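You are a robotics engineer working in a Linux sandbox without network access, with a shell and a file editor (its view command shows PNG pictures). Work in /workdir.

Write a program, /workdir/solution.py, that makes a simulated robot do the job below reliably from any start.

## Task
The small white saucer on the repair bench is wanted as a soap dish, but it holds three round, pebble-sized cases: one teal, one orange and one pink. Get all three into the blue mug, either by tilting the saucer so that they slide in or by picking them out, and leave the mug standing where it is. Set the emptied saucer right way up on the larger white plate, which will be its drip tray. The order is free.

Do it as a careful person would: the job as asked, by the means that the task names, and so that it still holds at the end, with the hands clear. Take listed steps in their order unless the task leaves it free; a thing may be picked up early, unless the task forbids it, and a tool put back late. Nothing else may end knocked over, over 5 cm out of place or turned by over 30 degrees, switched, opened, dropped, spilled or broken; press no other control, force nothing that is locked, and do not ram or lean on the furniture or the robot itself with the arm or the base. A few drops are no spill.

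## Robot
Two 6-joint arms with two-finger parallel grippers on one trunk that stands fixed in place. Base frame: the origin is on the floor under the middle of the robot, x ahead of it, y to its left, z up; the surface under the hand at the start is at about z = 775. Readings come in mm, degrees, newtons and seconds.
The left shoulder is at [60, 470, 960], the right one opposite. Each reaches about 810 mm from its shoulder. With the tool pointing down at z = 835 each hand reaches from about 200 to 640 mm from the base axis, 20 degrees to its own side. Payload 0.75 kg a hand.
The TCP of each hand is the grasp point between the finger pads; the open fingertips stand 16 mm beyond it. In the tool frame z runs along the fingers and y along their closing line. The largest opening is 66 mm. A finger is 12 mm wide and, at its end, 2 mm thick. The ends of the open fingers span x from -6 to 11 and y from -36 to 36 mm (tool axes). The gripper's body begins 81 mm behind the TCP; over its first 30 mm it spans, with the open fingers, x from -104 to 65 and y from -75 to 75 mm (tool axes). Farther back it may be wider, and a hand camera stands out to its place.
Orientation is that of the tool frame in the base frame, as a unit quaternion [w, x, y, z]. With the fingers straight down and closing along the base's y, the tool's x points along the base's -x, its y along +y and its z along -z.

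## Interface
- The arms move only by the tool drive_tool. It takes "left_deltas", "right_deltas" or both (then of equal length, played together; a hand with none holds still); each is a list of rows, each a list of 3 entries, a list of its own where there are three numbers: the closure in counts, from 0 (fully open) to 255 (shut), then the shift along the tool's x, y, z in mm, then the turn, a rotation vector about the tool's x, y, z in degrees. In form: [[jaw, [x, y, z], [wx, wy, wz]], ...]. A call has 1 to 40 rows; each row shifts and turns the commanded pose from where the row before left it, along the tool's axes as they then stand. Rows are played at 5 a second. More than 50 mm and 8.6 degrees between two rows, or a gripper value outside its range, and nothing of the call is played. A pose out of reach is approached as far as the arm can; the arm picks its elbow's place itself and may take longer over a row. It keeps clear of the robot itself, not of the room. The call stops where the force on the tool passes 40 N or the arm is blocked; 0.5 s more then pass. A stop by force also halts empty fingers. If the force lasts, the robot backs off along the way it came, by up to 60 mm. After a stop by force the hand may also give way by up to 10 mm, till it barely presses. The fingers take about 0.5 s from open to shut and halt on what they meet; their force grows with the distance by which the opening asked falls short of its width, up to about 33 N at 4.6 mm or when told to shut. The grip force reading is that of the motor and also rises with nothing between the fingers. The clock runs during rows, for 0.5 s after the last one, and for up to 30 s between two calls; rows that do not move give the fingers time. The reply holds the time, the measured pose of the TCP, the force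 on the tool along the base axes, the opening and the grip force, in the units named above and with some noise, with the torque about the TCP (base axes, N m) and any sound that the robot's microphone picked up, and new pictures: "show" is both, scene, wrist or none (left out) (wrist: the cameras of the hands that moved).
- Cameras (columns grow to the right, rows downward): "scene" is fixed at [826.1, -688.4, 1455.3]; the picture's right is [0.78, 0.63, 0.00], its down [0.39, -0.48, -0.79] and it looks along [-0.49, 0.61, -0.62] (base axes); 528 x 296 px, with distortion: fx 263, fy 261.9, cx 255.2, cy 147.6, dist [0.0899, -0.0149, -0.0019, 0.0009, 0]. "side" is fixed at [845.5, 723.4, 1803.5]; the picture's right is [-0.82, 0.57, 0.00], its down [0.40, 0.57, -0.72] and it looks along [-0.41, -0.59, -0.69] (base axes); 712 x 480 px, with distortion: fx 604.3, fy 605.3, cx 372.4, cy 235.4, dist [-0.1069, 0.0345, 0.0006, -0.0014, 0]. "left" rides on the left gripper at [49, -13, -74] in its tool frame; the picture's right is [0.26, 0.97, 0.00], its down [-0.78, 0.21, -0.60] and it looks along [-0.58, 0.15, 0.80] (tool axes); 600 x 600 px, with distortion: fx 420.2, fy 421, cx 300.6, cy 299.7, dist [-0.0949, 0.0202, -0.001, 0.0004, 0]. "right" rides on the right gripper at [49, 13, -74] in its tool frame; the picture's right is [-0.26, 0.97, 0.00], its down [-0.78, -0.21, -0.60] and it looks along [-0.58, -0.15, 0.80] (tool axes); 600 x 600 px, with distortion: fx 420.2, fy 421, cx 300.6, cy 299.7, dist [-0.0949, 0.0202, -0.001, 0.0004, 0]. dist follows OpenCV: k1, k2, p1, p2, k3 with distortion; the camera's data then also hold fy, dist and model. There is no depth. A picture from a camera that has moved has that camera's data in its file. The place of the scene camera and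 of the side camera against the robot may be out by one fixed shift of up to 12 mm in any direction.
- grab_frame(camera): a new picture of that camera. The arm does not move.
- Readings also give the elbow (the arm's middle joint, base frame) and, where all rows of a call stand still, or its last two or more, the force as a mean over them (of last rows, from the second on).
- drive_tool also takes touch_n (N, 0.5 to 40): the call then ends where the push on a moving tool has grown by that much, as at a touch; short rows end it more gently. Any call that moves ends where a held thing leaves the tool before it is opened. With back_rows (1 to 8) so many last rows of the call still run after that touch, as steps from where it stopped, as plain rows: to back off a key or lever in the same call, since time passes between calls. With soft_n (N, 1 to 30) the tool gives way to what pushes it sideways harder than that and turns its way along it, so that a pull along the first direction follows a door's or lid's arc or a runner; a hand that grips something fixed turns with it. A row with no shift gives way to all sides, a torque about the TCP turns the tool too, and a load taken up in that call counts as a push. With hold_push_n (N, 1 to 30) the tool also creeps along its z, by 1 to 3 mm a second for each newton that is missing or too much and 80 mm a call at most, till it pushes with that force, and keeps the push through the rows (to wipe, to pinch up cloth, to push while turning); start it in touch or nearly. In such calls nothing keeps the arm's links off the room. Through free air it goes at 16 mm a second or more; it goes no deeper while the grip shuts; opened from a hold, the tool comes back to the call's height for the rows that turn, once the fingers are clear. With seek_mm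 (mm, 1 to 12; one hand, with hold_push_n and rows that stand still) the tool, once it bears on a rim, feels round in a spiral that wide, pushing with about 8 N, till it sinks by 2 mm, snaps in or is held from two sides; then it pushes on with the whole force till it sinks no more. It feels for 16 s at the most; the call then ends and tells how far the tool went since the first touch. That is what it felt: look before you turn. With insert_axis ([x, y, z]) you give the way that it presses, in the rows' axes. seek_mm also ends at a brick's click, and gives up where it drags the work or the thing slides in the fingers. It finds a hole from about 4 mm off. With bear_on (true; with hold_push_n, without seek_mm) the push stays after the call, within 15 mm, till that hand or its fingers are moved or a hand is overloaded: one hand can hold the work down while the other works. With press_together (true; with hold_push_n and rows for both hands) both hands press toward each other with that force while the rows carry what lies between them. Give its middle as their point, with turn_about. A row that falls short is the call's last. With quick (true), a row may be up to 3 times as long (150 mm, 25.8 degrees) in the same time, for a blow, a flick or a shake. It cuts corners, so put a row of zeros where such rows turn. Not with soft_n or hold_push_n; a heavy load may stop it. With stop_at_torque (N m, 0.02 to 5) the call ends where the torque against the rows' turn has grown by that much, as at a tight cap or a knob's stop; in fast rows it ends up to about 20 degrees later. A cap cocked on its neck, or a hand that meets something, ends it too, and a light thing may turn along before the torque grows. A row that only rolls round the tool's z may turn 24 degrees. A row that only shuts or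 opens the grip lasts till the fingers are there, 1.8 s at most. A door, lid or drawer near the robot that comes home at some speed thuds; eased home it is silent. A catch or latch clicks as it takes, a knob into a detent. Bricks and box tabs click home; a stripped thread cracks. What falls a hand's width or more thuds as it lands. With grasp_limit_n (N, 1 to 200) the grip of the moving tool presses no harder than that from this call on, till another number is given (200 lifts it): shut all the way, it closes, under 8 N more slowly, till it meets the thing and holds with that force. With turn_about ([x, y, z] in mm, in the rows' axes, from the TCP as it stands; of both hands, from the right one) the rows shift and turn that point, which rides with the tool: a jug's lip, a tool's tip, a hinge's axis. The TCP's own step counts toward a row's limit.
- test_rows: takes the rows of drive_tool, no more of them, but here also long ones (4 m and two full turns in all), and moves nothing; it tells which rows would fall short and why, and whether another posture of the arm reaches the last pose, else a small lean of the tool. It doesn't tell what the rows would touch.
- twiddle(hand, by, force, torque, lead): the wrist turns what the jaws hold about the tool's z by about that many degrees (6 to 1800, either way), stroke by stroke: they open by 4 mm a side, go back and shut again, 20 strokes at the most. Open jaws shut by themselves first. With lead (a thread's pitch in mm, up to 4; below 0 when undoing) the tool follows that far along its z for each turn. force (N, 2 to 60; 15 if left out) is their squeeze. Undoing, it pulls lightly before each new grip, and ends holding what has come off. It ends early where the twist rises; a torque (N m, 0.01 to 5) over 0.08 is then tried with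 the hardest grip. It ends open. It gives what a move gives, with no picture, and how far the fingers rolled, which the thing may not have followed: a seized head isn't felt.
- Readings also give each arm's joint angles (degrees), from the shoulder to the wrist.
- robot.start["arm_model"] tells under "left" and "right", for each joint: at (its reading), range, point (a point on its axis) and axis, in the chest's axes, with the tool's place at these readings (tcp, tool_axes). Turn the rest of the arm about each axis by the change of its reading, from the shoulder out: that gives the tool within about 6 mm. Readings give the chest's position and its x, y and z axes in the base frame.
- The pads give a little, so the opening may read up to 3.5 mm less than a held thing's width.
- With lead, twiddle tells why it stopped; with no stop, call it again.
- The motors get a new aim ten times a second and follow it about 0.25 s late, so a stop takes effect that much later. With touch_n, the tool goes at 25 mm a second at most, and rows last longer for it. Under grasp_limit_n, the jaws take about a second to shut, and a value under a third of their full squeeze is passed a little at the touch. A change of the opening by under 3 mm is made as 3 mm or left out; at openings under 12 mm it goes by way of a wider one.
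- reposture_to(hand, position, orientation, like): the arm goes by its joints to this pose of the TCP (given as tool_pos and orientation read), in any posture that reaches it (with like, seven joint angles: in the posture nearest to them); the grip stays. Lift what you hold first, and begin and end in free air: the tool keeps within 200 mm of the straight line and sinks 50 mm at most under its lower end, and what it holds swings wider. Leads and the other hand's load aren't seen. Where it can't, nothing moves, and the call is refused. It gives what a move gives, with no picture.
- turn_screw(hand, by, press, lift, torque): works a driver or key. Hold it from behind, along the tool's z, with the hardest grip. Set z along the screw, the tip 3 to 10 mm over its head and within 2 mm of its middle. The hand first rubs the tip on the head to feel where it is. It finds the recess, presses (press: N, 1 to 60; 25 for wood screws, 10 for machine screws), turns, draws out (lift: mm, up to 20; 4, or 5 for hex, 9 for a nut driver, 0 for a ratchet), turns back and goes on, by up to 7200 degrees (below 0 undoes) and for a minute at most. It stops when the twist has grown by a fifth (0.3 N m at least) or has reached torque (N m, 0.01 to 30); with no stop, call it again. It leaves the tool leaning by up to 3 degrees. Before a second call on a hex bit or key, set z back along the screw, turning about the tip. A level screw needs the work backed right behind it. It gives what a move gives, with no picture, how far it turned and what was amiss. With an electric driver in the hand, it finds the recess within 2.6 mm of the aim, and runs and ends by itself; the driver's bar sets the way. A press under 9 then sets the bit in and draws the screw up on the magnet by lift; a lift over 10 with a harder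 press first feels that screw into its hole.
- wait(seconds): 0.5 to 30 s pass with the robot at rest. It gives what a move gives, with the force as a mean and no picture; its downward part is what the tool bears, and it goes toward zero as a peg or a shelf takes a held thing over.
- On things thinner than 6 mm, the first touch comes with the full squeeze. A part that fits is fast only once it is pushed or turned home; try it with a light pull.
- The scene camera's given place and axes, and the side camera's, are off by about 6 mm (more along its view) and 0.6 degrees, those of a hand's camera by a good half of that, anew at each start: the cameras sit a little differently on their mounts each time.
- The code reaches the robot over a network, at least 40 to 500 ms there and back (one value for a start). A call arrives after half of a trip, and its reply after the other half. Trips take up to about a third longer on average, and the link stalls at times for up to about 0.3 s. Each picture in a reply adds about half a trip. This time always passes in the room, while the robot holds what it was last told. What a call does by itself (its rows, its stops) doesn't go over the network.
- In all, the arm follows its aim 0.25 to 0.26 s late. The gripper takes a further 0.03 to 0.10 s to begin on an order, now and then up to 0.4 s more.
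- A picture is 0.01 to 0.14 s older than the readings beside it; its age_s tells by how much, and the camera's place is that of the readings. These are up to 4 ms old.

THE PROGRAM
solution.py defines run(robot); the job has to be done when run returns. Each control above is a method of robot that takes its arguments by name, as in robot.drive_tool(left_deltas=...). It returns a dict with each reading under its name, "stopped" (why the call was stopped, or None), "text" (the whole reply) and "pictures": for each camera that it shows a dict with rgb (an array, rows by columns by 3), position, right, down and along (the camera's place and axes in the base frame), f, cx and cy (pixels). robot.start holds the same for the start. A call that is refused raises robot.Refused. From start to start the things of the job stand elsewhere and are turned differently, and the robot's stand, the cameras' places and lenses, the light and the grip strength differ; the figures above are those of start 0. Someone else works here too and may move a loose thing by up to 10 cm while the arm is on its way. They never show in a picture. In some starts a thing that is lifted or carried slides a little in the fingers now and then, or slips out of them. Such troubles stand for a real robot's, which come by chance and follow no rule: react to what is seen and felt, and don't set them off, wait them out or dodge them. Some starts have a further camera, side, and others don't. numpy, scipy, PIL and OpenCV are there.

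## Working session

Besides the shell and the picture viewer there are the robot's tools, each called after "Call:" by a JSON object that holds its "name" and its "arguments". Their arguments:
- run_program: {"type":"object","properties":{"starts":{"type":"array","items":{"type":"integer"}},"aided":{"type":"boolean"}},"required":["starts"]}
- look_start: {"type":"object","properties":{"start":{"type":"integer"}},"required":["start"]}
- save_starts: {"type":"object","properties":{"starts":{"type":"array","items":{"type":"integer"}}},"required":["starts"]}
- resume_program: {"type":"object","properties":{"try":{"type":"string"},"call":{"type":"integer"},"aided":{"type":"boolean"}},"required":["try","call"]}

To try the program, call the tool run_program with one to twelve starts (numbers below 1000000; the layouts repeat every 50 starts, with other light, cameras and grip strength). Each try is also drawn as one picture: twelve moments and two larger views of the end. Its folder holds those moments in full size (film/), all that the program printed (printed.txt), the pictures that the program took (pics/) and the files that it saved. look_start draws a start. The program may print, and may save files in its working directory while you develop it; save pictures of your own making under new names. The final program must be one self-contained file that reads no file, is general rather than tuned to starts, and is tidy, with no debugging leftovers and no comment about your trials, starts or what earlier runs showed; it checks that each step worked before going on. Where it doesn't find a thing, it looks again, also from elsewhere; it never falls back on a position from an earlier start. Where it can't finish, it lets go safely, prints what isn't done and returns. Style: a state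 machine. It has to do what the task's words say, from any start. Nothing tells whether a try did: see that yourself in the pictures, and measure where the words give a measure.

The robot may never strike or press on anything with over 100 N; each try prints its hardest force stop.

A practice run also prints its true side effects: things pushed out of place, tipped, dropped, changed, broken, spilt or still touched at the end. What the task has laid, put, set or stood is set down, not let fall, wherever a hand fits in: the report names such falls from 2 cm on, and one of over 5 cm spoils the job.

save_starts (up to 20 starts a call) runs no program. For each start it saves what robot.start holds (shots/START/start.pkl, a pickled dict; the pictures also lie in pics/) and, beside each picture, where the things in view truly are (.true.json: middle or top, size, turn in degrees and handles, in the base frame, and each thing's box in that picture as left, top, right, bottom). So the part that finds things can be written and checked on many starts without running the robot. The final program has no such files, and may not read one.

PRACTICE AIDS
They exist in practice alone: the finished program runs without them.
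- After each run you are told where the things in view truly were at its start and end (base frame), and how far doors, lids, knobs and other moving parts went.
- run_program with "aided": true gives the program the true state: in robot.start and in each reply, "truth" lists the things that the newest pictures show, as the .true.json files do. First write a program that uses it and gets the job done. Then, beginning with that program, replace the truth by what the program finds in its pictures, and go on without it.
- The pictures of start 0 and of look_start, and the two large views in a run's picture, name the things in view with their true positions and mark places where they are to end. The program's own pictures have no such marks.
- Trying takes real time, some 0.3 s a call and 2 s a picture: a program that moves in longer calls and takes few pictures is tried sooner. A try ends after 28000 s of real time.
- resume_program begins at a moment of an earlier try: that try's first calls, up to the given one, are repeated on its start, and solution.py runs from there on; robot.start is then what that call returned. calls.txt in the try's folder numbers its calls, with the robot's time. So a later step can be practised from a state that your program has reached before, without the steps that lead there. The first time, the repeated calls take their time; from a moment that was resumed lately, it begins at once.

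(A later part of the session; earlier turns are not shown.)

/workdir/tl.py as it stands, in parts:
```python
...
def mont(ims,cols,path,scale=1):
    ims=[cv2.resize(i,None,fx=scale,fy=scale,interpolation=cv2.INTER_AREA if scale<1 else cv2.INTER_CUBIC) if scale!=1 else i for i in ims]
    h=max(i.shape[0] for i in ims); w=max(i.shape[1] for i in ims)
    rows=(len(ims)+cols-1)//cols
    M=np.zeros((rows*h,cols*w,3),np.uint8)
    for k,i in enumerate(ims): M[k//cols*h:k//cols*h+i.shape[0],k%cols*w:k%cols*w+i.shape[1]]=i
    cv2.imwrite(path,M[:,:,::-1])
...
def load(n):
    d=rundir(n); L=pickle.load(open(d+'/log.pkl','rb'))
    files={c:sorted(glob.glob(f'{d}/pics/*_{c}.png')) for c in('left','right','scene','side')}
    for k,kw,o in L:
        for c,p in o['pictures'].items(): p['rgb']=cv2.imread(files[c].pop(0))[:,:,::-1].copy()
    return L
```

```bash
cd /workdir; grep -h "touch at" runs/016_*/detail.txt | tr '\n' ' '; grep -c "held False" runs/016_*/detail.txt | tr '\n' ' '; grep -h "in mug?" runs/016_*/detail.txt | sort | uniq -c; for s in 106 109 113; do echo == $s; grep -B9 "^Setback" runs/016_start$s/detail.txt | grep -v "^      ->" | cut -c1-130; done
python3 - <<'E'
import pickle,cv2
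from tl import mont
ims=[]
for s,ns in ((106,(27,37)),(109,(28,38)),(113,(25,31)),(102,(49,)),(128,(45,))):
    T=dict(pickle.load(open(f'runs/016_start{s}/tiles.pkl','rb'))); ims+=[cv2.imdecode(T[n],1) for n in ns]
mont(ims,4,'v/a.png',0.6)
E
```

```text
      touch at 1.9       touch at -2.9       touch at 3.6       touch at 0.7       touch at 1.7       touch at -4.5       touch at 0.3       touch at 1.8 runs/016_start100/detail.txt:2 runs/016_start102/detail.txt:0 runs/016_start104/detail.txt:0 runs/016_start106/detail.txt:1 runs/016_start109/detail.txt:0 runs/016_start110/detail.txt:0 runs/016_start113/detail.txt:0 runs/016_start115/detail.txt:0 runs/016_start119/detail.txt:0 runs/016_start123/detail.txt:0 runs/016_start127/detail.txt:0 runs/016_start128/detail.txt:3      12       in mug? orange True
      1       in mug? pink False
     12       in mug? pink True
     11       in mug? teal False
     11       in mug? teal True
== 106
   [25] t=56.5 l n=2 p [494.5  56.8 937.4] q [ 33  47  46  34  79 -80] F [-24  15  -4] w 48.0 0.1  PIC
      plate NOT FOUND 0.5s
      saucer NOT FOUND 0.7s
      teal [481.3   5.2 848.7] tilt [-0.8 -2.5] m 0.89 s 0.85 0.4s
   [26] t=60.1 l n=6 p [488.2  29.2 883.7] q [ 36  53  46  34  73 -80] F [-21  15   0] w 48.0 0.0  
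   [27] t=61.1 l n=2 p [488.3  29.1 883.8] q [ 36  53  46  34  73 -80] F [-19  14   1] w 48.0 0.0  PIC
      plate NOT FOUND 0.4s
      saucer NOT FOUND 0.6s
      teal NOT FOUND 0.4s
Setback: the teal case is not where it was
--
   [35] t=78.2 l n=2 p [493.3  58.2 938.5] q [ 33  47  47  34  79 -80] F [-25  16  -4] w 48.0 0.1  PIC
      plate NOT FOUND 0.4s
      saucer NOT FOUND 0.7s
      teal [481.2   6.2 848.9] tilt [-0.7 -2.8] m 0.88 s 0.84 0.4s
   [36] t=81.7 l n=6 p [487.8  29.1 884.4] q [ 36  53  46  34  73 -80] F [-22  16   0] w 48.0 0.2  
   [37] t=82.7 l n=2 p [488.3  28.7 884.6] q [ 36  53  46  34  73 -80] F [-15  11   2] w 48.0 0.0  PIC
      plate NOT FOUND 0.4s
      saucer NOT FOUND 0.6s
      teal NOT FOUND 0.3s
Setback: the teal case is not where it was
== 109
      plate NOT FOUND 0.4s
      saucer [482.   32.6 842.5] tilt [-2.  -4.8] m 0.84 s 0.50 0.7s
      teal [474.7   9.4 846.7] tilt [-0.8  0.3] m 0.85 s 0.87 0.3s
   [27] t=56.1 l n=6 p [484.6  30.3 885.4] q [ 36  51  49  35  71 -82] F [ 7 -4  6] w 47.7 0.1  
   [28] t=57.2 l n=2 p [484.4  30.3 884.9] q [ 36  51  49  35  71 -82] F [ 6 -4  6] w 47.7 0.0  PIC
      plate NOT FOUND 0.5s
      saucer NOT FOUND 0.7s
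      teal NOT FOUND 0.4s
Setback: the teal case is not where it was
--
      plate NOT FOUND 0.3s
      saucer [481.5  32.5 842.4] tilt [-2.  -4.6] m 0.84 s 0.51 0.6s
      teal [474.3   9.2 846.6] tilt [-0.2  0.3] m 0.88 s 0.87 0.3s
   [37] t=77.7 l n=6 p [483.9  30.5 886.4] q [ 36  51  50  35  71 -82] F [ 7 -4  6] w 47.7 0.1  
   [38] t=78.8 l n=2 p [483.7  30.5 884.9] q [ 36  51  50  35  71 -82] F [-2  3  4] w 47.7 0.0  PIC
      plate NOT FOUND 0.5s
      saucer NOT FOUND 0.6s
      teal NOT FOUND 0.2s
Setback: the teal case is not where it was
== 113
      PLAN teal left 0.81 room 1.0 posture [-37.6 578.  848.1 -32.9 -12.   69.9] 0.4s
STATE pick in mug ['pink']
   [24] t=52.8 l n=13 p [501.5  66.2 938.6] q [ 32  47  46  34  79 -80] F [-25  16  -4] w 48.1 0.1  
   [25] t=54.0 l n=2 p [501.7  66.1 938.7] q [ 32  47  46  34  79 -80] F [-24  14  -3] w 48.1 0.0  PIC
      plate [ 401.1 -199.   786.4] tilt [ 1.9 -0.9] m 0.84 s 0.82 0.4s
      saucer [476.5  26.5 837.2] tilt [0.9 2.4] m 0.98 s 0.54 0.0s
      teal NOT FOUND 0.3s
Setback: the teal case is not where it was
--
      PLAN teal left 0.81 room 1.0 posture [-37.6 577.5 848.3 -32.9 -12.   69.9] 0.6s
STATE pick in mug ['pink']
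   [30] t=66.5 l n=13 p [499.8  66.8 937.9] q [ 32  47  47  34  79 -80] F [-24  15  -2] w 48.1 0.1  
   [31] t=67.7 l n=2 p [500.   66.7 938. ] q [ 32  47  47  34  79 -80] F [-22  13  -2] w 48.1 0.0  PIC
      plate [ 400.7 -198.8  786.7] tilt [ 1.9 -0.8] m 0.86 s 0.82 0.4s
      saucer [476.5  26.2 837.1] tilt [0.9 2.4] m 1.00 s 0.54 0.0s
      teal NOT FOUND 0.3s
Setback: the teal case is not where it was
```

View /workdir/v/a.png

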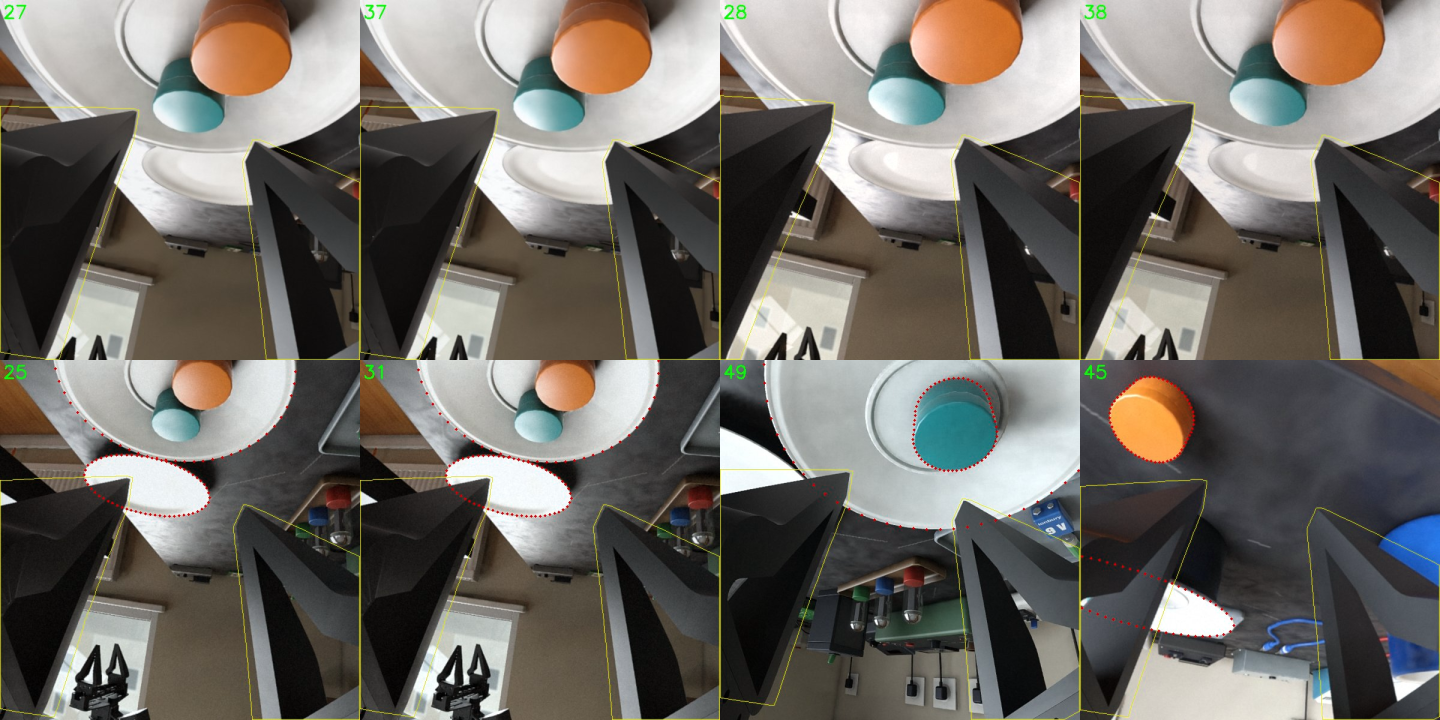

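```bash
cd /workdir && ls && wc -l src/*.py && cat src/a_vision.py
```

```text
__pycache__
build.sh
calib.py
ed.py
exp
fing.py
kin.py
lag.py
lag0.py
off.py
pics
plan0.py
rect.py
replay.py
runs
shots
skews.py
solution.py
src
src_bak1
src_bak2
start0
t_aside.py
t_coarse.py
t_col.py
t_edge.py
t_hover.py
t_list.py
t_m2.py
t_mem.py
t_mount.py
t_survey.py
tiles.py
tl.py
v
  337 src/a_vision.py
  288 src/b_arm.py
  263 src/c_scene.py
  396 src/d_job.py
  104 src/z_dev.py
 1388 total
"""Empty a saucer's three cases into a mug, then set the saucer on a plate.

Lengths are in mm and angles in degrees, in the robot's base frame unless said otherwise.
"""
import copy
import functools
import itertools
from dataclasses import dataclass, field, replace

import cv2
import numpy as np
from scipy.ndimage import map_coordinates, maximum_filter
from scipy.spatial.transform import Rotation

UP = np.array([0.0, 0.0, 1.0])
BENCH_Z = 775.0
WORK_X, WORK_Y = (230.0, 760.0), (-560.0, 560.0)


# ---------------------------------------------------------------- geometry

def turn(vector):
    return Rotation.from_rotvec(vector, degrees=True).as_matrix()


def turn_vector(matrix):
    return Rotation.from_matrix(matrix).as_rotvec(degrees=True)


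def unit(vector):
    return vector / np.maximum(np.linalg.norm(vector, axis=-1, keepdims=True), 1e-9)


def swing(start, end):
    """The shortest turn from one direction to another, as a rotation vector."""
    cross = np.cross(start, end)
    return unit(cross) * np.degrees(np.arctan2(np.linalg.norm(cross), start @ end))


def heading(azimuth):
    return np.array([np.cos(np.radians(azimuth)), np.sin(np.radians(azimuth)), 0.0])


def bearing(vector):
    return float(np.degrees(np.arctan2(vector[1], vector[0])))


def apart(a, b):
    """Distance in plan."""
    return float(np.hypot(a[0] - b[0], a[1] - b[1]))


def at_height(point, z):
    return np.array([point[0], point[1], z], float)


def level_grid(xs, ys, z):
    return np.stack([*np.meshgrid(xs, ys), np.full((len(ys), len(xs)), z)], axis=-1)


def revolve(profile, count=48):
    angles = np.arange(count) * 2 * np.pi / count
    return np.array([(r * np.cos(a), r * np.sin(a), z) for r, z in profile for a in angles])


# ---------------------------------------------------------------- the things

@dataclass(frozen=True)
class Shape:
    """A round thing. Its origin is the middle of its top; tone weighs R, G and B to make it stand out."""
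    radius: float
    height: float
    profile: tuple
    tone: tuple = None


SAUCER = Shape(74.5, 20.0, ((73.3, 0.0), (74.6, -1.2), (73.8, -3.0)))
WELL = Shape(31.0, 0.0, ((31.0, 0.0),))     # the ring in the saucer's middle, 13 mm under its rim
PLATE = Shape(99.3, 20.0, ((98.0, 0.0), (99.3, -1.2), (98.5, -3.0)))
MUG = Shape(39.0, 95.0, ((37.0, -0.3),))
CASE_PROFILE = ((17.0, 0.0), (18.0, -1.0), (18.0, -19.0), (17.0, -20.0))
CASES = {"teal": Shape(18.0, 20.0, CASE_PROFILE, (-1.0, 1.0, 0.0)),
         "orange": Shape(18.0, 20.0, CASE_PROFILE, (0.0, 1.0, -1.0)),
         "pink": Shape(18.0, 20.0, CASE_PROFILE, (0.5, -1.0, 0.5))}
COLOURS = {"teal": (158, 200, 0.2, 1.0), "orange": (12, 55, 0.4, 1.0), "pink": (298, 364, 0.12, 0.62),
           "mug": (200, 242, 0.4, 1.0), "floor": (12, 46, 0.3, 1.0)}    # the ranges of hue and saturation


@dataclass
class Fit:
    """Where a shape lies in a picture, and how well its outline was matched."""
    top: np.ndarray
    axis: np.ndarray
    matched: float = 0.0
    seen: float = 0.0
    covariance: np.ndarray = None


# ---------------------------------------------------------------- pictures

class View:
    """A picture with its camera model. hidden marks the pixels that the hand's own fingers cover."""

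    def __init__(self, picture):
        rgb = cv2.GaussianBlur(np.asarray(picture["rgb"], np.float32), (0, 0), 0.8)
        brightest, darkest = rgb.max(axis=2), rgb.min(axis=2)
        greys = rgb[(brightest - darkest < 0.22 * brightest) & (darkest > 40) & (brightest < 250)]
        cast = np.median(greys / greys.mean(axis=1, keepdims=True), axis=0) if len(greys) > 200 else 1.0
        self.rgb = np.where(darkest[..., None] > 248, rgb, rgb / cast).astype(np.float32)
        self.white = self.rgb.min(axis=2)
        self.hsv = cv2.cvtColor(self.rgb / 255, cv2.COLOR_RGB2HSV)
        self.hidden = np.zeros(self.white.shape, np.uint8)
        self.position = np.array(picture["position"], float)
        self.axes = Rotation.from_matrix(np.array([picture[k] for k in ("right", "down", "along")]).T).as_matrix()
        self.focal = np.array([picture["f"], picture.get("fy", picture["f"])])
        self.middle = np.array([picture["cx"], picture["cy"]])
        self.distortion = np.array(picture.get("dist", np.zeros(5)), float)

    def project(self, points):
        """Pixels of points; those far outside the field of view land far outside the picture."""
        local = (np.asarray(points) - self.position) @ self.axes
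        flat = local[..., :2] / np.maximum(local[..., 2:], 1e-3)
        x, y = flat[..., 0], flat[..., 1]
        k1, k2, p1, p2, k3 = self.distortion
        r2 = np.minimum(x * x + y * y, 1.8)
        bent = flat * (1 + r2 * (k1 + r2 * (k2 + r2 * k3)))[..., None]
        x, y = np.clip(x, -1.4, 1.4), np.clip(y, -1.4, 1.4)
        bent += np.stack([2 * p1 * x * y + p2 * (r2 + 2 * x * x), p1 * (r2 + 2 * y * y) + 2 * p2 * x * y], axis=-1)
        return np.clip(bent * self.focal + self.middle, -1e4, 1e4)

    def ray(self, pixels):
        matrix = np.array([[self.focal[0], 0, self.middle[0]], [0, self.focal[1], self.middle[1]], [0, 0, 1]])
        flat = cv2.undistortPoints(np.array(pixels, float).reshape(-1, 1, 2), matrix, self.distortion)
        return flat.reshape(np.shape(pixels)) @ self.axes[:, :2].T + self.axes[:, 2]

    def on_plane(self, pixels, z):
        rays = self.ray(pixels)
        return self.position + rays * (z - self.position[2]) / np.minimum(rays[..., 2:], -1e-3)

    @staticmethod
    def sample(image, pixels, outside=np.nan):
        return map_coordinates(np.asarray(image, np.float32), [pixels[..., 1], pixels[..., 0]], order=1, cval=outside)

    @staticmethod
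    def nearest(image, pixels):
        pixels = np.clip(pixels.round().astype(int), 0, np.array(image.shape[1::-1]) - 1)
        return image[pixels[..., 1], pixels[..., 0]]

    def shows(self, pixels):
        return self.sample(self.hidden, pixels, outside=1.0) == 0

    def coloured(self, name):
        first, last, palest, fullest = COLOURS[name]
        hue, saturation, value = np.moveaxis(self.hsv, 2, 0)
        return (((hue - first) % 360 < last - first) & (saturation > palest) & (saturation <= fullest)
                & (saturation * value > 0.05))

    def relief(self, shape):
        """The picture as one channel in which the shape is brighter than its surroundings."""
        return self.white if shape.tone is None else self.rgb @ np.array(shape.tone, np.float32)

    def edge_strength(self, points, normals, shifts, blur):
        """For each shift of the points, from 0 to 1, how sharply the colour changes along the normals there."""
        down, right = np.gradient(cv2.GaussianBlur(np.sqrt(self.rgb), (0, 0), blur), axis=(0, 1))
        total = np.zeros(len(shifts))
        for point, normal in zip(points, normals):
            pixels = self.project(point + shifts)
            change = np.linalg.norm(self.nearest(right, pixels) * normal[0] + self.nearest(down, pixels) * normal[1],
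                                    axis=-1)
            total += change / (change + 0.12)
        return total / len(points)

    def silhouette(self, points):
        """The corners of the convex outline of points, in order."""
        local = (points - self.position) @ self.axes
        ahead = local[:, 2] > 3
        if ahead.sum() < 3:
            return np.empty((0, 3))
        flat = (local[ahead, :2] / local[ahead, 2:]).astype(np.float32)
        return points[ahead][cv2.convexHull(flat, returnPoints=False)[:, 0]]

    def cover(self, points):
        """The pixels that a convex body covers."""
        mask = np.zeros(self.white.shape, np.uint8)
        corners = self.silhouette(points)
        if len(corners) > 2:
            edge = np.linspace(corners, np.roll(corners, -1, axis=0), 8, endpoint=False, axis=1).reshape(-1, 3)
            cv2.fillPoly(mask, [self.project(edge).round().astype(np.int32)], 1)
        return mask


def grown(mask, pixels):
    return cv2.dilate(mask.astype(np.uint8), np.ones((2 * pixels + 1, 2 * pixels + 1), np.uint8))


def body_points(shape, top, axis=UP):
    return top + revolve(shape.profile) @ turn(swing(UP, axis)).T


def outline(view, points, count=110):
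    """Evenly spread points of a convex body's outline, with the outline's outward normals in the picture."""
    corners = view.silhouette(points)
    if len(corners) < 3:
        return np.empty((0, 3)), np.empty((0, 2))
    corners = np.vstack([corners, corners[:1]])
    run = np.r_[0, np.cumsum(np.linalg.norm(np.diff(unit(corners - view.position), axis=0), axis=1))]
    marks = np.linspace(0, run[-1], count, endpoint=False)
    edge = np.stack([np.interp(marks, run, corners[:, k]) for k in range(3)], axis=1)
    pixels = view.project(edge)
    along = unit(np.roll(pixels, -1, axis=0) - np.roll(pixels, 1, axis=0))
    return edge, np.c_[along[:, 1], -along[:, 0]]


def find_edges(view, image, pixels, normals, reach, least):
    """Along each normal, the sharpest fall of the image within reach: its offset, and whether there is one."""
    steps = np.arange(-reach - 1.5, reach + 1.6, 0.5)
    places = pixels[:, None] + steps[None, :, None] * normals[:, None]
    values = np.where(view.shows(places), view.sample(image, places), np.nan)
    fall = np.nan_to_num(values[:, :-4] - values[:, 4:])
    best = 1 + np.argmax(np.sqrt(np.maximum(fall[:, 1:-1], 0)) * (1 - 0.4 * (steps[3:-3] / reach) ** 2), axis=1)
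    before, peak, after = (fall[np.arange(len(fall)), best + k] for k in (-1, 0, 1))
    between = np.clip((before - after) / np.minimum(before - 2 * peak + after, -1e-6) / 2, -1, 1)
    return steps[best + 2] + 0.5 * between, peak > least


def align(place, count, offsets, normals, prior, weight, tolerance):
    """Robust least squares for the change of `count` parameters that moves place(change) onto the edges found.

    prior(change) gives further residuals in standard deviations. Returns the change and its covariance.
    """
    change, nudge = np.zeros(count), 0.02
    origin = place(change)

    def residuals(x):
        return np.r_[np.sum((place(x) - origin) * normals, axis=1) - offsets, prior(x)]

    for scale in np.geomspace(4 * tolerance, tolerance, 5):
        errors = residuals(change)
        slopes = np.stack([(residuals(change + nudge * e) - errors) / nudge for e in np.eye(count)], axis=1)
        weights = np.ones(len(errors))
        weights[:len(offsets)] = weight / (1 + (errors[:len(offsets)] / scale) ** 2) ** 2
        covariance = np.linalg.inv(slopes.T @ (slopes * weights[:, None]))
        change -= covariance @ slopes.T @ (weights * errors)
    return change, covariance


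def fit_shape(view, shape, top, axis=UP, slack=15.0, rise=8.0, lean=3.0, image=None, skip=None, least=10.0):
    """Match a shape's outline to the picture's edges, from a guess that is good to slack mm in the picture's plane,
    rise mm along the axis and lean degrees. Edges that border on the mask skip are left out.

    Blur moves all edges outward or inward alike, so that bloom is fitted too."""
    image = view.relief(shape) if image is None else image
    guess, frame = np.array(top, float), turn(swing(UP, axis))
    top, tilt = guess.copy(), np.zeros(2)
    widest = float(np.clip(slack * view.focal[0] / np.linalg.norm(guess - view.position), 4, 60))
    for reach in [*np.geomspace(widest, 3, 5), 3.0]:
        tilted = turn(frame[:, :2] @ tilt) @ frame[:, 2]
        edge, normals = outline(view, body_points(shape, top, tilted))
        if len(edge) == 0:
            return Fit(top, tilted)
        pixels = view.project(edge)
        offsets, found = find_edges(view, image, pixels, normals, reach, least)
        seen = view.shows(pixels)
        if skip is not None:
            clear = view.sample(skip, pixels + (offsets * found + 3)[:, None] * normals, outside=0.0) == 0
            seen, found = seen & clear, found & clear
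        if found.sum() < 10:
            return Fit(top, tilted, 0.0, float(seen.mean()))
        arms = edge[found] - top

        def place(x):
            return view.project(top + x[:3] + arms @ turn(frame[:, :2] @ x[3:5]).T) + x[5] * normals[found]

        def prior(x):
            return np.r_[(top + x[:3] - guess) @ frame / [3 * slack, 3 * slack, rise],
                         (tilt + x[3:5]) / lean, x[5] / 0.6]

        tolerance = max(reach / 3, 1.2)
        change, covariance = align(place, 6, offsets[found], normals[found], prior, 0.6 / tolerance ** 2, tolerance)
        top, tilt = top + change[:3], tilt + change[3:5]
    close = found & seen & (np.abs(offsets - change[5]) < 1.5)
    return Fit(top, turn(frame[:, :2] @ tilt) @ frame[:, 2], float(close.sum() / max(seen.sum(), 1)),
               float(seen.mean()), covariance[:5, :5])


def slid(view, shape, known):
    """A known rim's top and axis after its outline has been slid and scaled to where the picture shows it best."""
    edge, normals = outline(view, body_points(shape, known.top, known.axis), 60)
    if len(edge) == 0:
        return known.top, known.axis
    centre, image = view.project(known.top), cv2.GaussianBlur(np.sqrt(view.white), (0, 0), 2.0)
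    usable = (grown(view.hidden, 3) == 0) & (cv2.blur(np.ones_like(image), (3, 3), borderType=cv2.BORDER_CONSTANT) > 0.99)
    slope = np.stack(np.gradient(image)[::-1], axis=-1) * usable[..., None]
    slope /= np.linalg.norm(slope, axis=-1, keepdims=True) + 0.25
    span = np.linspace(-0.2, 0.2, 43) * view.focal[0]
    trials = np.array(list(itertools.product(span, span, np.linspace(0.88, 1.12, 9))))
    best = trials[np.argmin(sum(view.nearest(slope, centre + (pixel - centre) * trials[:, 2:] + trials[:, :2]) @ normal
                                for pixel, normal in zip(view.project(edge), normals)))]
    sight = known.top - view.position
    correction = turn(swing(unit(sight), unit(view.ray(centre + best[:2]))))
    return view.position + correction @ sight / best[2], correction @ known.axis


def ring_candidates(view, shape, z, near=None, within=None, count=4):
    """Likely middles of a bright, level ring of the shape's size at height z, best first."""
    step = 3.0
    grid = level_grid(*(np.arange(low - 110, high + 110, step) for low, high in (WORK_X, WORK_Y)), z)
    pixels = view.project(grid)
    plan = cv2.GaussianBlur(np.sqrt(view.sample(view.white, pixels, outside=0.0)), (0, 0), 0.8)
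    slope = np.stack(np.gradient(plan)[::-1]) * (1 - grown(~view.shows(pixels), 2))
    slope /= np.hypot(*slope) + 0.3
    half = int(1.3 * shape.radius / step) + 3
    dx, dy = np.meshgrid(np.arange(-half, half + 1) * step, np.arange(-half, half + 1) * step)
    distance = np.maximum(np.hypot(dx, dy), 1e-6)
    score = np.zeros(plan.shape)
    for scale in (0.92, 0.96, 1.0, 1.04, 1.08):
        ring = np.exp(-0.5 * ((distance - scale * shape.profile[0][0]) / 2.5) ** 2)
        ring /= ring.sum() * distance
        score = np.maximum(score, -cv2.filter2D(slope[0], -1, ring * dx) - cv2.filter2D(slope[1], -1, ring * dy))
    allowed = (np.abs(grid[..., 0] - np.mean(WORK_X)) < np.ptp(WORK_X) / 2) & (np.abs(grid[..., 1]) < WORK_Y[1])
    if near is not None:
        allowed &= np.hypot(grid[..., 0] - near[0], grid[..., 1] - near[1]) < within
    if shape is MUG:
        collar = ((distance > 33) & (distance < 55)).astype(float)
        blue = view.sample(view.coloured("mug"), pixels, outside=0.0)
        score *= np.clip(cv2.filter2D(blue, -1, collar / collar.sum()) / 0.08, 0, 1)
    score *= allowed
    peaks = np.argwhere((score == maximum_filter(score, 11)) & (score > 0.07))
    return [grid[i, j] for i, j in sorted(peaks, key=lambda p: -score[p[0], p[1]])[:count]]


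def bench_edge(view):
    """The x of the bench's near edge, short of which the floor shows, or None."""
    xs = np.arange(200.0, 460.0, 2.0)
    pixels = view.project(level_grid(xs, np.arange(-450.0, 451.0, 5.0), BENCH_Z))
    floor = view.sample(view.coloured("floor"), pixels, outside=0.0).mean(axis=0) > 0.12
    return xs[floor].max() if floor.any() else None
```

```bash
cd /workdir && cat src/b_arm.py src/z_dev.py
```

```text
# ---------------------------------------------------------------- the arms

DOWN = np.diag([-1.0, 1.0, -1.0])
UPPER_ARM, FOREARM, HAND = 305.9, 300.0, 200.0
REACH, EASY_REACH = 584.0, 572.0     # shoulder to wrist; farther out the joints' friction reads like a collision
TRAVEL_Z = 940.0                     # clears the mug with a load in the fingers and a sagging arm
WIDEST = 66.0
SKEW = 3.2                           # how far the true hand commonly leans from its reading, about each level axis
TIPS = np.array([2.9, 0.0, 16.0])    # midway between the fingertips, in the tool frame
FINGER_EDGES = (((7.7, 2.6, 16.0), (12.7, 12.8, -8.3), 0.08, 1.0, 20),
                ((7.6, 0.0, 16.0), (-1.9, 0.0, 16.0), 0.1, 0.9, 10),
                ((-1.9, 0.0, 16.0), (-10.4, 2.3, -8.3), 0.05, 1.6, 25))


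class Setback(Exception):
    """A step did not work."""


@dataclass(frozen=True)
class Pose:
    position: np.ndarray
    axes: np.ndarray

    def place(self, points):
        return self.position + np.asarray(points) @ self.axes.T

    def local(self, points):
        return (np.asarray(points) - self.position) @ self.axes

    def moved(self, shift):
        return Pose(self.position + shift, self.axes)

    def backed(self, distance):
        return self.moved(-distance * self.axes[:, 2])


def pointing(azimuth, tilt=0.0, roll=0.0):
    """Tool axes with the fingers leant from straight down toward the azimuth, then rolled about their length."""
    return turn([0, 0, azimuth]) @ turn([0, -tilt, 0]) @ DOWN @ turn([0, 0, roll])


def finger_points(opening, side, lengths=(0, 4, 8, 12, 18, 25, 35, 45, 57, 70, 97)):
    points = []
    for length in lengths:
        wide, thick = min(length, 68), min(length, 60)
        for x in np.linspace(-3 - 0.38 * wide, 8 + 0.3 * wide + 6 * (length > 50), 4):
            points += [(x, side * (opening / 2 + y), TIPS[2] - length) for y in (0.08 * thick, 2 + 0.47 * thick)]
    return np.array(points)


def box_points(*spans):
    return np.array(list(itertools.product(*(np.linspace(a, b, 2 + int((b - a) / 30)) for a, b in spans))))


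def gripper_points(opening):
    return np.vstack([finger_points(opening, -1), finger_points(opening, 1),
                      box_points((-25, 25), (-75, 75), (-111, -81)), box_points((25, 65), (-27, 27), (-98, -74)),
                      box_points((-104, -55), (-25, 25), (-140, -92)), box_points((-30, 30), (-35, 35), (-220, -111))])


class Arm:
    """One arm with its hand camera.

    aim is the commanded pose and pose the one read from the motors. The true hand leans against the reading by a
    skew that changes with the posture; it is learnt from the look of level rims.
    """

    def __init__(self, robot, side, crew):
        self.robot, self.side, self.crew = robot, side, crew
        self.shoulder = np.add(robot.start["chest position"], robot.start["arm_model"][side]["point"][1])
        self.read(robot.start)
        self.aim, self.opening = self.pose, WIDEST
        self.skew, self.skew_covariance, self.looked_from = np.zeros(2), np.eye(2) * SKEW ** 2, self.posture(self.pose)
        view = View(robot.start["pictures"][side])
        self.mount = Pose(self.pose.local(view.position), self.pose.axes.T @ view.axes)
        self.given_mount, self.finger_views = self.mount, []
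        self.calibrate(view)

    def read(self, reply):
        w, x, y, z = reply[f"{self.side}_orientation"]
        self.pose = Pose(np.array(reply[f"{self.side}_tool_pos"]), Rotation.from_quat([x, y, z, w]).as_matrix())
        self.width = reply[f"{self.side}_width"]

    # -- kinematics

    def posture(self, pose):
        """A pose as the wrist's azimuth and distance in plan, the tool's height, and its lean and twist."""
        wrist = pose.backed(HAND).position - self.shoulder
        local = turn([0, 0, -bearing(wrist)]) @ pose.axes
        lean = swing(-UP, local[:, 2])
        twist = turn_vector(DOWN @ turn(-lean) @ local)[2]
        return np.array([bearing(wrist), np.hypot(*wrist[:2]), pose.position[2], lean[0], lean[1], twist])

    def from_posture(self, posture, reach=REACH + 3.0):
        """The pose of a posture, drawn in toward the shoulder where it is out of reach."""
        azimuth, distance, z, lean_x, lean_y, twist = posture
        axes = turn([0, 0, azimuth]) @ turn([lean_x, lean_y, 0]) @ DOWN @ turn([0, 0, twist])
        distance = min(distance, np.sqrt(reach ** 2 - (z - HAND * axes[2, 2] - self.shoulder[2]) ** 2))
        return Pose(at_height(self.shoulder + distance * heading(azimuth) + HAND * axes[:, 2], z), axes)

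    def reaches(self, *poses):
        """Whether the poses are well within the joints' ranges, with the wrist bent clear of its singular line."""
        for pose in poses:
            wrist = pose.backed(HAND).position - self.shoulder
            span = np.linalg.norm(wrist)
            if not 170 < span < REACH:
                return False
            droop = np.arccos((span ** 2 + FOREARM ** 2 - UPPER_ARM ** 2) / (2 * span * FOREARM))
            local = pointing(bearing(wrist), 90 + np.degrees(np.arcsin(wrist[2] / span) - droop)).T @ pose.axes
            bend = np.degrees(np.arccos(np.clip(local[2, 2], -1, 1)))
            rolls = bearing(local[:, 2]), bearing(local[2] * [-1, 1, 1]), self.posture(pose)[5]
            if not (22 < bend < 118 and max(map(abs, rolls)) < 160):
                return False
        return True

    def skew_turn(self, pose):
        return turn(turn([0, 0, self.posture(pose)[0]])[:, :2] @ self.skew)

    def true(self, pose=None):
        """The hand as it truly stands at a pose that is read, or at the present one."""
        pose = pose or self.pose
        return Pose(pose.position, self.skew_turn(pose) @ pose.axes)

    def unskewed(self, axes):
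        """The axes to command near the present pose so that the hand truly has the given ones."""
        return self.skew_turn(self.pose).T @ axes

    def bringing(self, point, target, axes):
        """The pose with these axes that brings a point of the tool to the target."""
        return Pose(target - self.true(Pose(target, axes)).axes @ point, axes)

    # -- motion

    def drive(self, path, rest=1, **options):
        """Lead the commanded pose along a path. Returns the last reply; its "stopped" tells if it was cut short."""
        jaw = round(255 * (1 - self.opening / WIDEST))
        path = list(path) + [path[-1] if path else self.aim] * rest
        for first in range(0, len(path), 40):
            poses = [self.aim, *path[first:first + 40]]
            rows = [[jaw, a.local(b.position).tolist(), turn_vector(a.axes.T @ b.axes).tolist()]
                    for a, b in zip(poses, poses[1:])]
            reply = self.robot.drive_tool(**{f"{self.side}_deltas": rows}, **options)
            self.read(reply)
            self.aim = poses[-1]
            if reply["stopped"] or "out of reach" in reply["text"]:
                for arm in self.crew:
                    arm.read(reply)
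                    arm.aim = arm.pose
                return dict(reply, stopped=reply["stopped"] or "out of reach")
        return reply

    def follow(self, path):
        stopped = self.drive(path)["stopped"]
        if stopped:
            raise Setback(f"the {self.side} arm was stopped ({stopped})")

    def line(self, shift, step):
        count = int(np.linalg.norm(shift) / step) + 1
        return [self.aim.moved(shift * k / count) for k in range(1, count + 1)]

    def sweep(self, postures, step):
        """The path from the commanded pose through some postures."""
        path, start = [self.aim], self.posture(self.aim)
        for end in postures:
            for count in itertools.count(1):
                leg = [self.from_posture(p) for p in np.linspace(start, end, count + 1)[1:]]
                if all(np.linalg.norm(b.position - a.position) < step
                       and np.linalg.norm(turn_vector(a.axes.T @ b.axes)) < 8 for a, b in zip(path[-1:] + leg, leg)):
                    break
            path, start = path + leg, end
        return path[1:]

    def travel(self, goal, step=35.0, height=TRAVEL_Z):
        """Go up, across above everything on the bench, and down to the goal."""
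        start, end = self.posture(self.aim), self.posture(goal)
        above = [self.posture(self.from_posture(np.r_[p[:2], max(p[2], height), p[3:]], EASY_REACH))
                 for p in (start, end)]
        self.follow(self.sweep([*above, end], step))

    def glide(self, goal, step=15.0):
        self.follow(self.sweep([self.posture(goal)], step))

    def shift(self, shift, step=10.0):
        self.follow(self.line(np.asarray(shift, float), step))

    def arrive(self, position, step=6.0):
        """Go the last stretch by the readings.

        Joint friction makes the tool drop when it is corrected upward or inward, so only other errors are corrected.
        """
        self.shift(position - self.pose.position, step)
        outward = heading(self.posture(self.pose)[0])
        for _ in range(2):
            error = position - self.pose.position
            error -= max(error[2], 0) * UP + min(error @ outward, 0) * outward
            if np.linalg.norm(error) > 1.5:
                self.shift(error, step)
        if np.linalg.norm(position - self.pose.position) > 12.0:
            raise Setback(f"the {self.side} hand was held up")

    def grip(self, opening, **options):
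        self.opening = opening
        self.drive([], rest=5, **options)

    def lower_to_touch(self, z):
        """Step down to about this height, till the tool no longer follows."""
        self.shift((z + 10.0 - self.pose.position[2]) * UP, 6.0)
        for _ in range(4):
            before = self.pose.position[2]
            self.shift(-6.0 * UP, 3.0)
            if not z - 10.0 < self.pose.position[2] < before - 3.0:
                break

    def back_off(self, distance):
        """Draw back along the fingers, then rise, as far as the arm gets."""
        self.drive(self.sweep([self.posture(self.aim.backed(distance))], 8.0))
        self.drive(self.sweep([self.posture(self.aim.moved(45.0 * UP))], 12.0))

    def park(self):
        pose = self.from_posture([-np.sign(self.shoulder[1]) * 15, 250, 1080, 0, 0, 0])
        if np.linalg.norm(self.aim.position - pose.position) > 25:
            self.travel(pose)

    # -- sight

    def viewpoint(self, point, nearest=220):
        """A pose from which the camera sees the point as closely and as steeply as the arm allows."""
        for distance, tilt in itertools.product(range(nearest, 760, 40), (-20, -10, 0, 10, 20)):
            sight = self.mount.axes @ unit(np.array([0.0, max(-0.15, np.tan(np.radians(tilt - 5.0))), 1.0]))
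            axes = pointing(bearing(point - self.shoulder), tilt)
            pose = Pose(point - axes @ (self.mount.position + distance * sight), axes)
            if pose.position[2] >= TRAVEL_Z and self.reaches(pose):
                return pose
        raise Setback(f"the {self.side} hand has no view of the place")

    def look(self):
        view = View(self.drive([], rest=2, show="wrist")["pictures"][self.side])
        if len(self.finger_views) < 3 and self.opening > 40:
            self.calibrate(view)
        posture = self.posture(self.pose)
        kept = np.exp(-0.005 - np.linalg.norm((posture - self.looked_from) / [400, 2000, 2000, 200, 200, 200]))
        self.skew, self.looked_from = kept * self.skew, posture
        self.skew_covariance = kept ** 2 * self.skew_covariance + (1 - kept ** 2) * np.eye(2) * SKEW ** 2
        self.place_camera(view)
        for side in (-1, 1):
            for lengths in ((0, 25), (25, 45), (45, 70)):
                view.hidden |= grown(view.cover(self.true().place(finger_points(self.width, side, lengths))), 3)
        return view

    def place_camera(self, view):
        hand = self.true()
        view.position, view.axes = hand.place(self.mount.position), hand.axes @ self.mount.axes

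    def calibrate(self, view):
        """Find the camera's place on the hand: the one that lays the fingers' edges on edges of its pictures."""
        view = copy.copy(view)
        view.position, view.axes = self.given_mount.position, self.given_mount.axes
        points, along = [], []
        for side, (start, end, first, last, count) in itertools.product((-1, 1), FINGER_EDGES):
            start, end = (np.add([start, end], [0, self.width / 2, 0]) * [1, side, 1])
            points += [start + t * (end - start) for t in np.linspace(first, last, count)]
            along += [unit(end - start)] * count
        points = np.array(points)
        across = unit(view.project(points + along) - view.project(points))[:, ::-1] * [1, -1]
        self.finger_views.append((view, points, across))
        best = np.zeros(3)
        for blur, spans, steps in ((1.4, (8, 8, 16), (0.67, 0.67, 1.6)), (0.6, (0.7, 0.7, 1.6), (0.14, 0.14, 0.32))):
            shifts = best + np.array(list(itertools.product(
                *(np.arange(-span, span + 0.01, step) for span, step in zip(spans, steps))))) @ view.axes.T
            best = shifts[np.argmax(sum(seen.edge_strength(edge, normals, -shifts, blur)
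                                        for seen, edge, normals in self.finger_views))]
        self.mount = self.given_mount.moved(best)

    def level(self, view, rim):
        """Learn the skew from the fit of a rim that is known to be level, and correct the view by it."""
        basis = turn([0, 0, self.posture(self.pose)[0]])[:2, :2]
        error = swing(rim.axis, UP)[:2]
        inverse = np.linalg.inv(basis @ self.skew_covariance @ basis.T + rim.covariance[3:, 3:] + np.eye(2) * 0.3 ** 2)
        if error @ inverse @ error > 20:
            return rim
        gain, before = self.skew_covariance @ basis.T @ inverse, self.true()
        self.skew = self.skew + gain @ error
        self.skew_covariance = self.skew_covariance - gain @ basis @ self.skew_covariance
        self.place_camera(view)
        after = self.true()
        return replace(rim, top=after.place(before.local(rim.top)), axis=after.axes @ before.axes.T @ rim.axis)


# ================= development only =================
import pickle, time, traceback, builtins, resource
np.set_printoptions(precision=1, suppress=True, linewidth=200)
NO_SIDE = False
_LOG, _VIEWS, _TILES, _CALLS, _OUT = [], [], [], [], []
def print(*a):
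    if not _OUT: _OUT.append(open('detail.txt', 'w'))
    builtins.print(*a, file=_OUT[0], flush=True)
    if not str(a[0]).startswith((' ', 'STATE')): builtins.print(f'[{len(_LOG)-1}]', *a, flush=True)
def _light(o): return dict(o, pictures={c: {k: v for k, v in q.items() if k != 'rgb'} for c, q in o.get('pictures', {}).items()})
class _Spy:
    def __init__(s, r):
        s.r = r; s.start = dict(r.start); s.Refused = r.Refused; s.start['pictures'] = dict(s.start['pictures'])
        if 'scene' not in s.start['pictures']:
            for c in ('left', 'right', 'scene', 'side'):
                if c not in s.start['pictures']:
                    o = r.grab_frame(camera=c); s.start['pictures'].update(o['pictures'])
        _LOG.append(('start', {}, _light(s.start)))
        if NO_SIDE: s.start['pictures'].pop('side', None)
    def __getattr__(s, n):
        def f(**kw):
            out = getattr(s.r, n)(**kw); _LOG.append((n, kw, _light(out)))
            if n == 'drive_tool':
                h = 'left' if 'left_deltas' in kw else 'right'
                print(f"   [{len(_LOG)-1}] t={out['time']:.1f} {h[0]} n={len(kw[h+'_deltas'])} p", np.array(out[h+'_tool_pos']), 'q', np.array(out[h+'_joint angles'])[[0,1,3,4,5,6]].round().astype(int),
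                      'F', np.array(out[h+'_force']).round().astype(int), 'w', out[h+'_width'], out[h+'_finger_force'], 'STOP' if out['stopped'] else '', 'PIC' if out['pictures'] else '')
            extra = [l for l in out['text'].split('\n') if l and not l.startswith(('left_','right_','chest','time','left joints','right joints'))]
            if out.get('stopped') or any(k in out['text'] for k in ('reach', 'sound', 'heard', 'thud')): print('TEXT', extra)
            return out
        return f
def _tile(v):
    im = np.ascontiguousarray(v.raw.copy())
    cv2.drawContours(im, cv2.findContours(v.hidden, cv2.RETR_LIST, cv2.CHAIN_APPROX_SIMPLE)[0], -1, (255, 255, 0), 1)
    for m in v.marks:
        for q in m: cv2.circle(im, (int(round(q[0])), int(round(q[1]))), 2, (255, 0, 0), -1)
    cv2.putText(im, str(v.n), (5, 30), 0, 1, (0, 255, 0), 2)
    k = 600 / max(im.shape[:2]); im = cv2.resize(im, None, fx=k, fy=k); T = np.zeros((600, 600, 3), np.uint8); T[:im.shape[0], :im.shape[1]] = im[:600, :600]
    _TILES.append((v.n, cv2.imencode('.jpg', T, [1, 85])[1]))
_init = View.__init__
def _vinit(self, picture):
    _init(self, picture); self.raw = picture['rgb']; self.marks = []; self.n = len(_LOG) - 1; _VIEWS.append(self)
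    if len(_VIEWS) > 1: _tile(_VIEWS.pop(0))
View.__init__ = _vinit
def _plain(f): return f and (f.top, f.axis)
def _record(kind, scene, view, name, result, **more):
    _CALLS.append(dict(kind=kind, n=view.n, name=name, position=view.position, axes=view.axes, hidden=cv2.imencode('.png', view.hidden)[1], edge=scene.edge,
                       rims={k: _plain(f) for k, f in scene.rims.items()}, in_mug=set(scene.in_mug), result=result, **more))
def _marked(fn, shapes, kind):
    def f(self, view, name, *a, **k):
        t = time.process_time(); fit = fn(self, view, name, *a, **k); _record(kind, self, view, name, _plain(fit))
        if fit:
            view.marks.append(view.project(outline(view, body_points(shapes[name], fit.top, fit.axis), 60)[0]))
            print(f'      {name}', fit.top, 'tilt', swing(UP, fit.axis)[:2], f'm {fit.matched:.2f} s {fit.seen:.2f} {time.process_time()-t:.1f}s')
        else: print(f'      {name} NOT FOUND {time.process_time()-t:.1f}s')
        return fit
    return f
Scene.find_rim = _marked(Scene.find_rim, RIMS, 'rim'); Scene.find_case = _marked(Scene.find_case, CASES, 'case')
_fs = Scene.find_saucer_on_plate; _fs2 = _marked(lambda self, view, name: _fs(self, view), RIMS, 'well'); Scene.find_saucer_on_plate = lambda self, view: _fs2(self, view, 'saucer')
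_sm = Scene.seen_in_mug
def _sm2(self, view, name):
    r = _sm(self, view, name); _record('mug', self, view, name, r); print('      in mug?', name, r); return r
Scene.seen_in_mug = _sm2
_TRAIL = []
def _state(name):
    fn = getattr(Job, name)
    def f(self):
        print('STATE', name, 'in mug', sorted(self.scene.in_mug)); _TRAIL.append(name[:3] if name[:3] not in ('rec', 'rep') else name.upper()[:3]); return fn(self)
    setattr(Job, name, f)
for _n in 'survey inspect pick put_aside deposit take_saucer set_saucer check_saucer recover give_up withdraw report'.split(): _state(_n)
_sh = Job.see_held_saucer
def _sh2(self):
    before = self.load.rim; ok = _sh(self); r = self.load.placed(); hand = self.load.arm.true()
    print('      held', ok, self.load.rim.top, self.load.rim.axis * 57.3, 'at', r.top, 'tilt', swing(UP, r.axis)[:2])
    _record('held', self.scene, _VIEWS[-1], 'saucer', ok and _plain(self.load.rim), before=_plain(before), hand=(hand.position, hand.axes))
    _VIEWS[-1].marks.append(_VIEWS[-1].project(outline(_VIEWS[-1], body_points(SAUCER, r.top, r.axis), 60)[0])); return ok
Job.see_held_saucer = _sh2
_ar = Arm.arrive
def _ar2(self, position, *a):
    try: _ar(self, position, *a)
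    finally: print('      left over', position - self.pose.position)
Arm.arrive = _ar2
_lt = Arm.lower_to_touch
def _lt2(self, z):
    _lt(self, z); print('      touch at', round(self.pose.position[2] - z, 1))
Arm.lower_to_touch = _lt2
_level = Arm.level
def _lv(self, view, rim):
    out = _level(self, view, rim); print('      ->', out.top, 'skew', self.skew, 'mount', self.mount.position); return out
Arm.level = _lv
_plan = plan_next_pick
def plan_next_pick(arms, scene):
    t = time.process_time(); g = _plan(arms, scene)
    if g.arm: print('      PLAN', g.name, g.arm.side, round(g.score, 2), 'room', round(g.room, 2), 'posture', g.arm.posture(Pose(scene.cases[g.name].top, g.axes)), f'{time.process_time()-t:.1f}s')
    return g
_run = run
def run(robot):
    try: _run(_Spy(robot))
    except Exception: print(traceback.format_exc())
    finally:
        for v in _VIEWS: _tile(v)
        print('TRAIL', ' '.join(_TRAIL), '| MB', resource.getrusage(resource.RUSAGE_SELF).ru_maxrss // 1024)
        pickle.dump(_LOG, open('log.pkl', 'wb')); pickle.dump(_TILES[2:], open('tiles.pkl', 'wb')); pickle.dump(_CALLS, open('finds.pkl', 'wb'))
```

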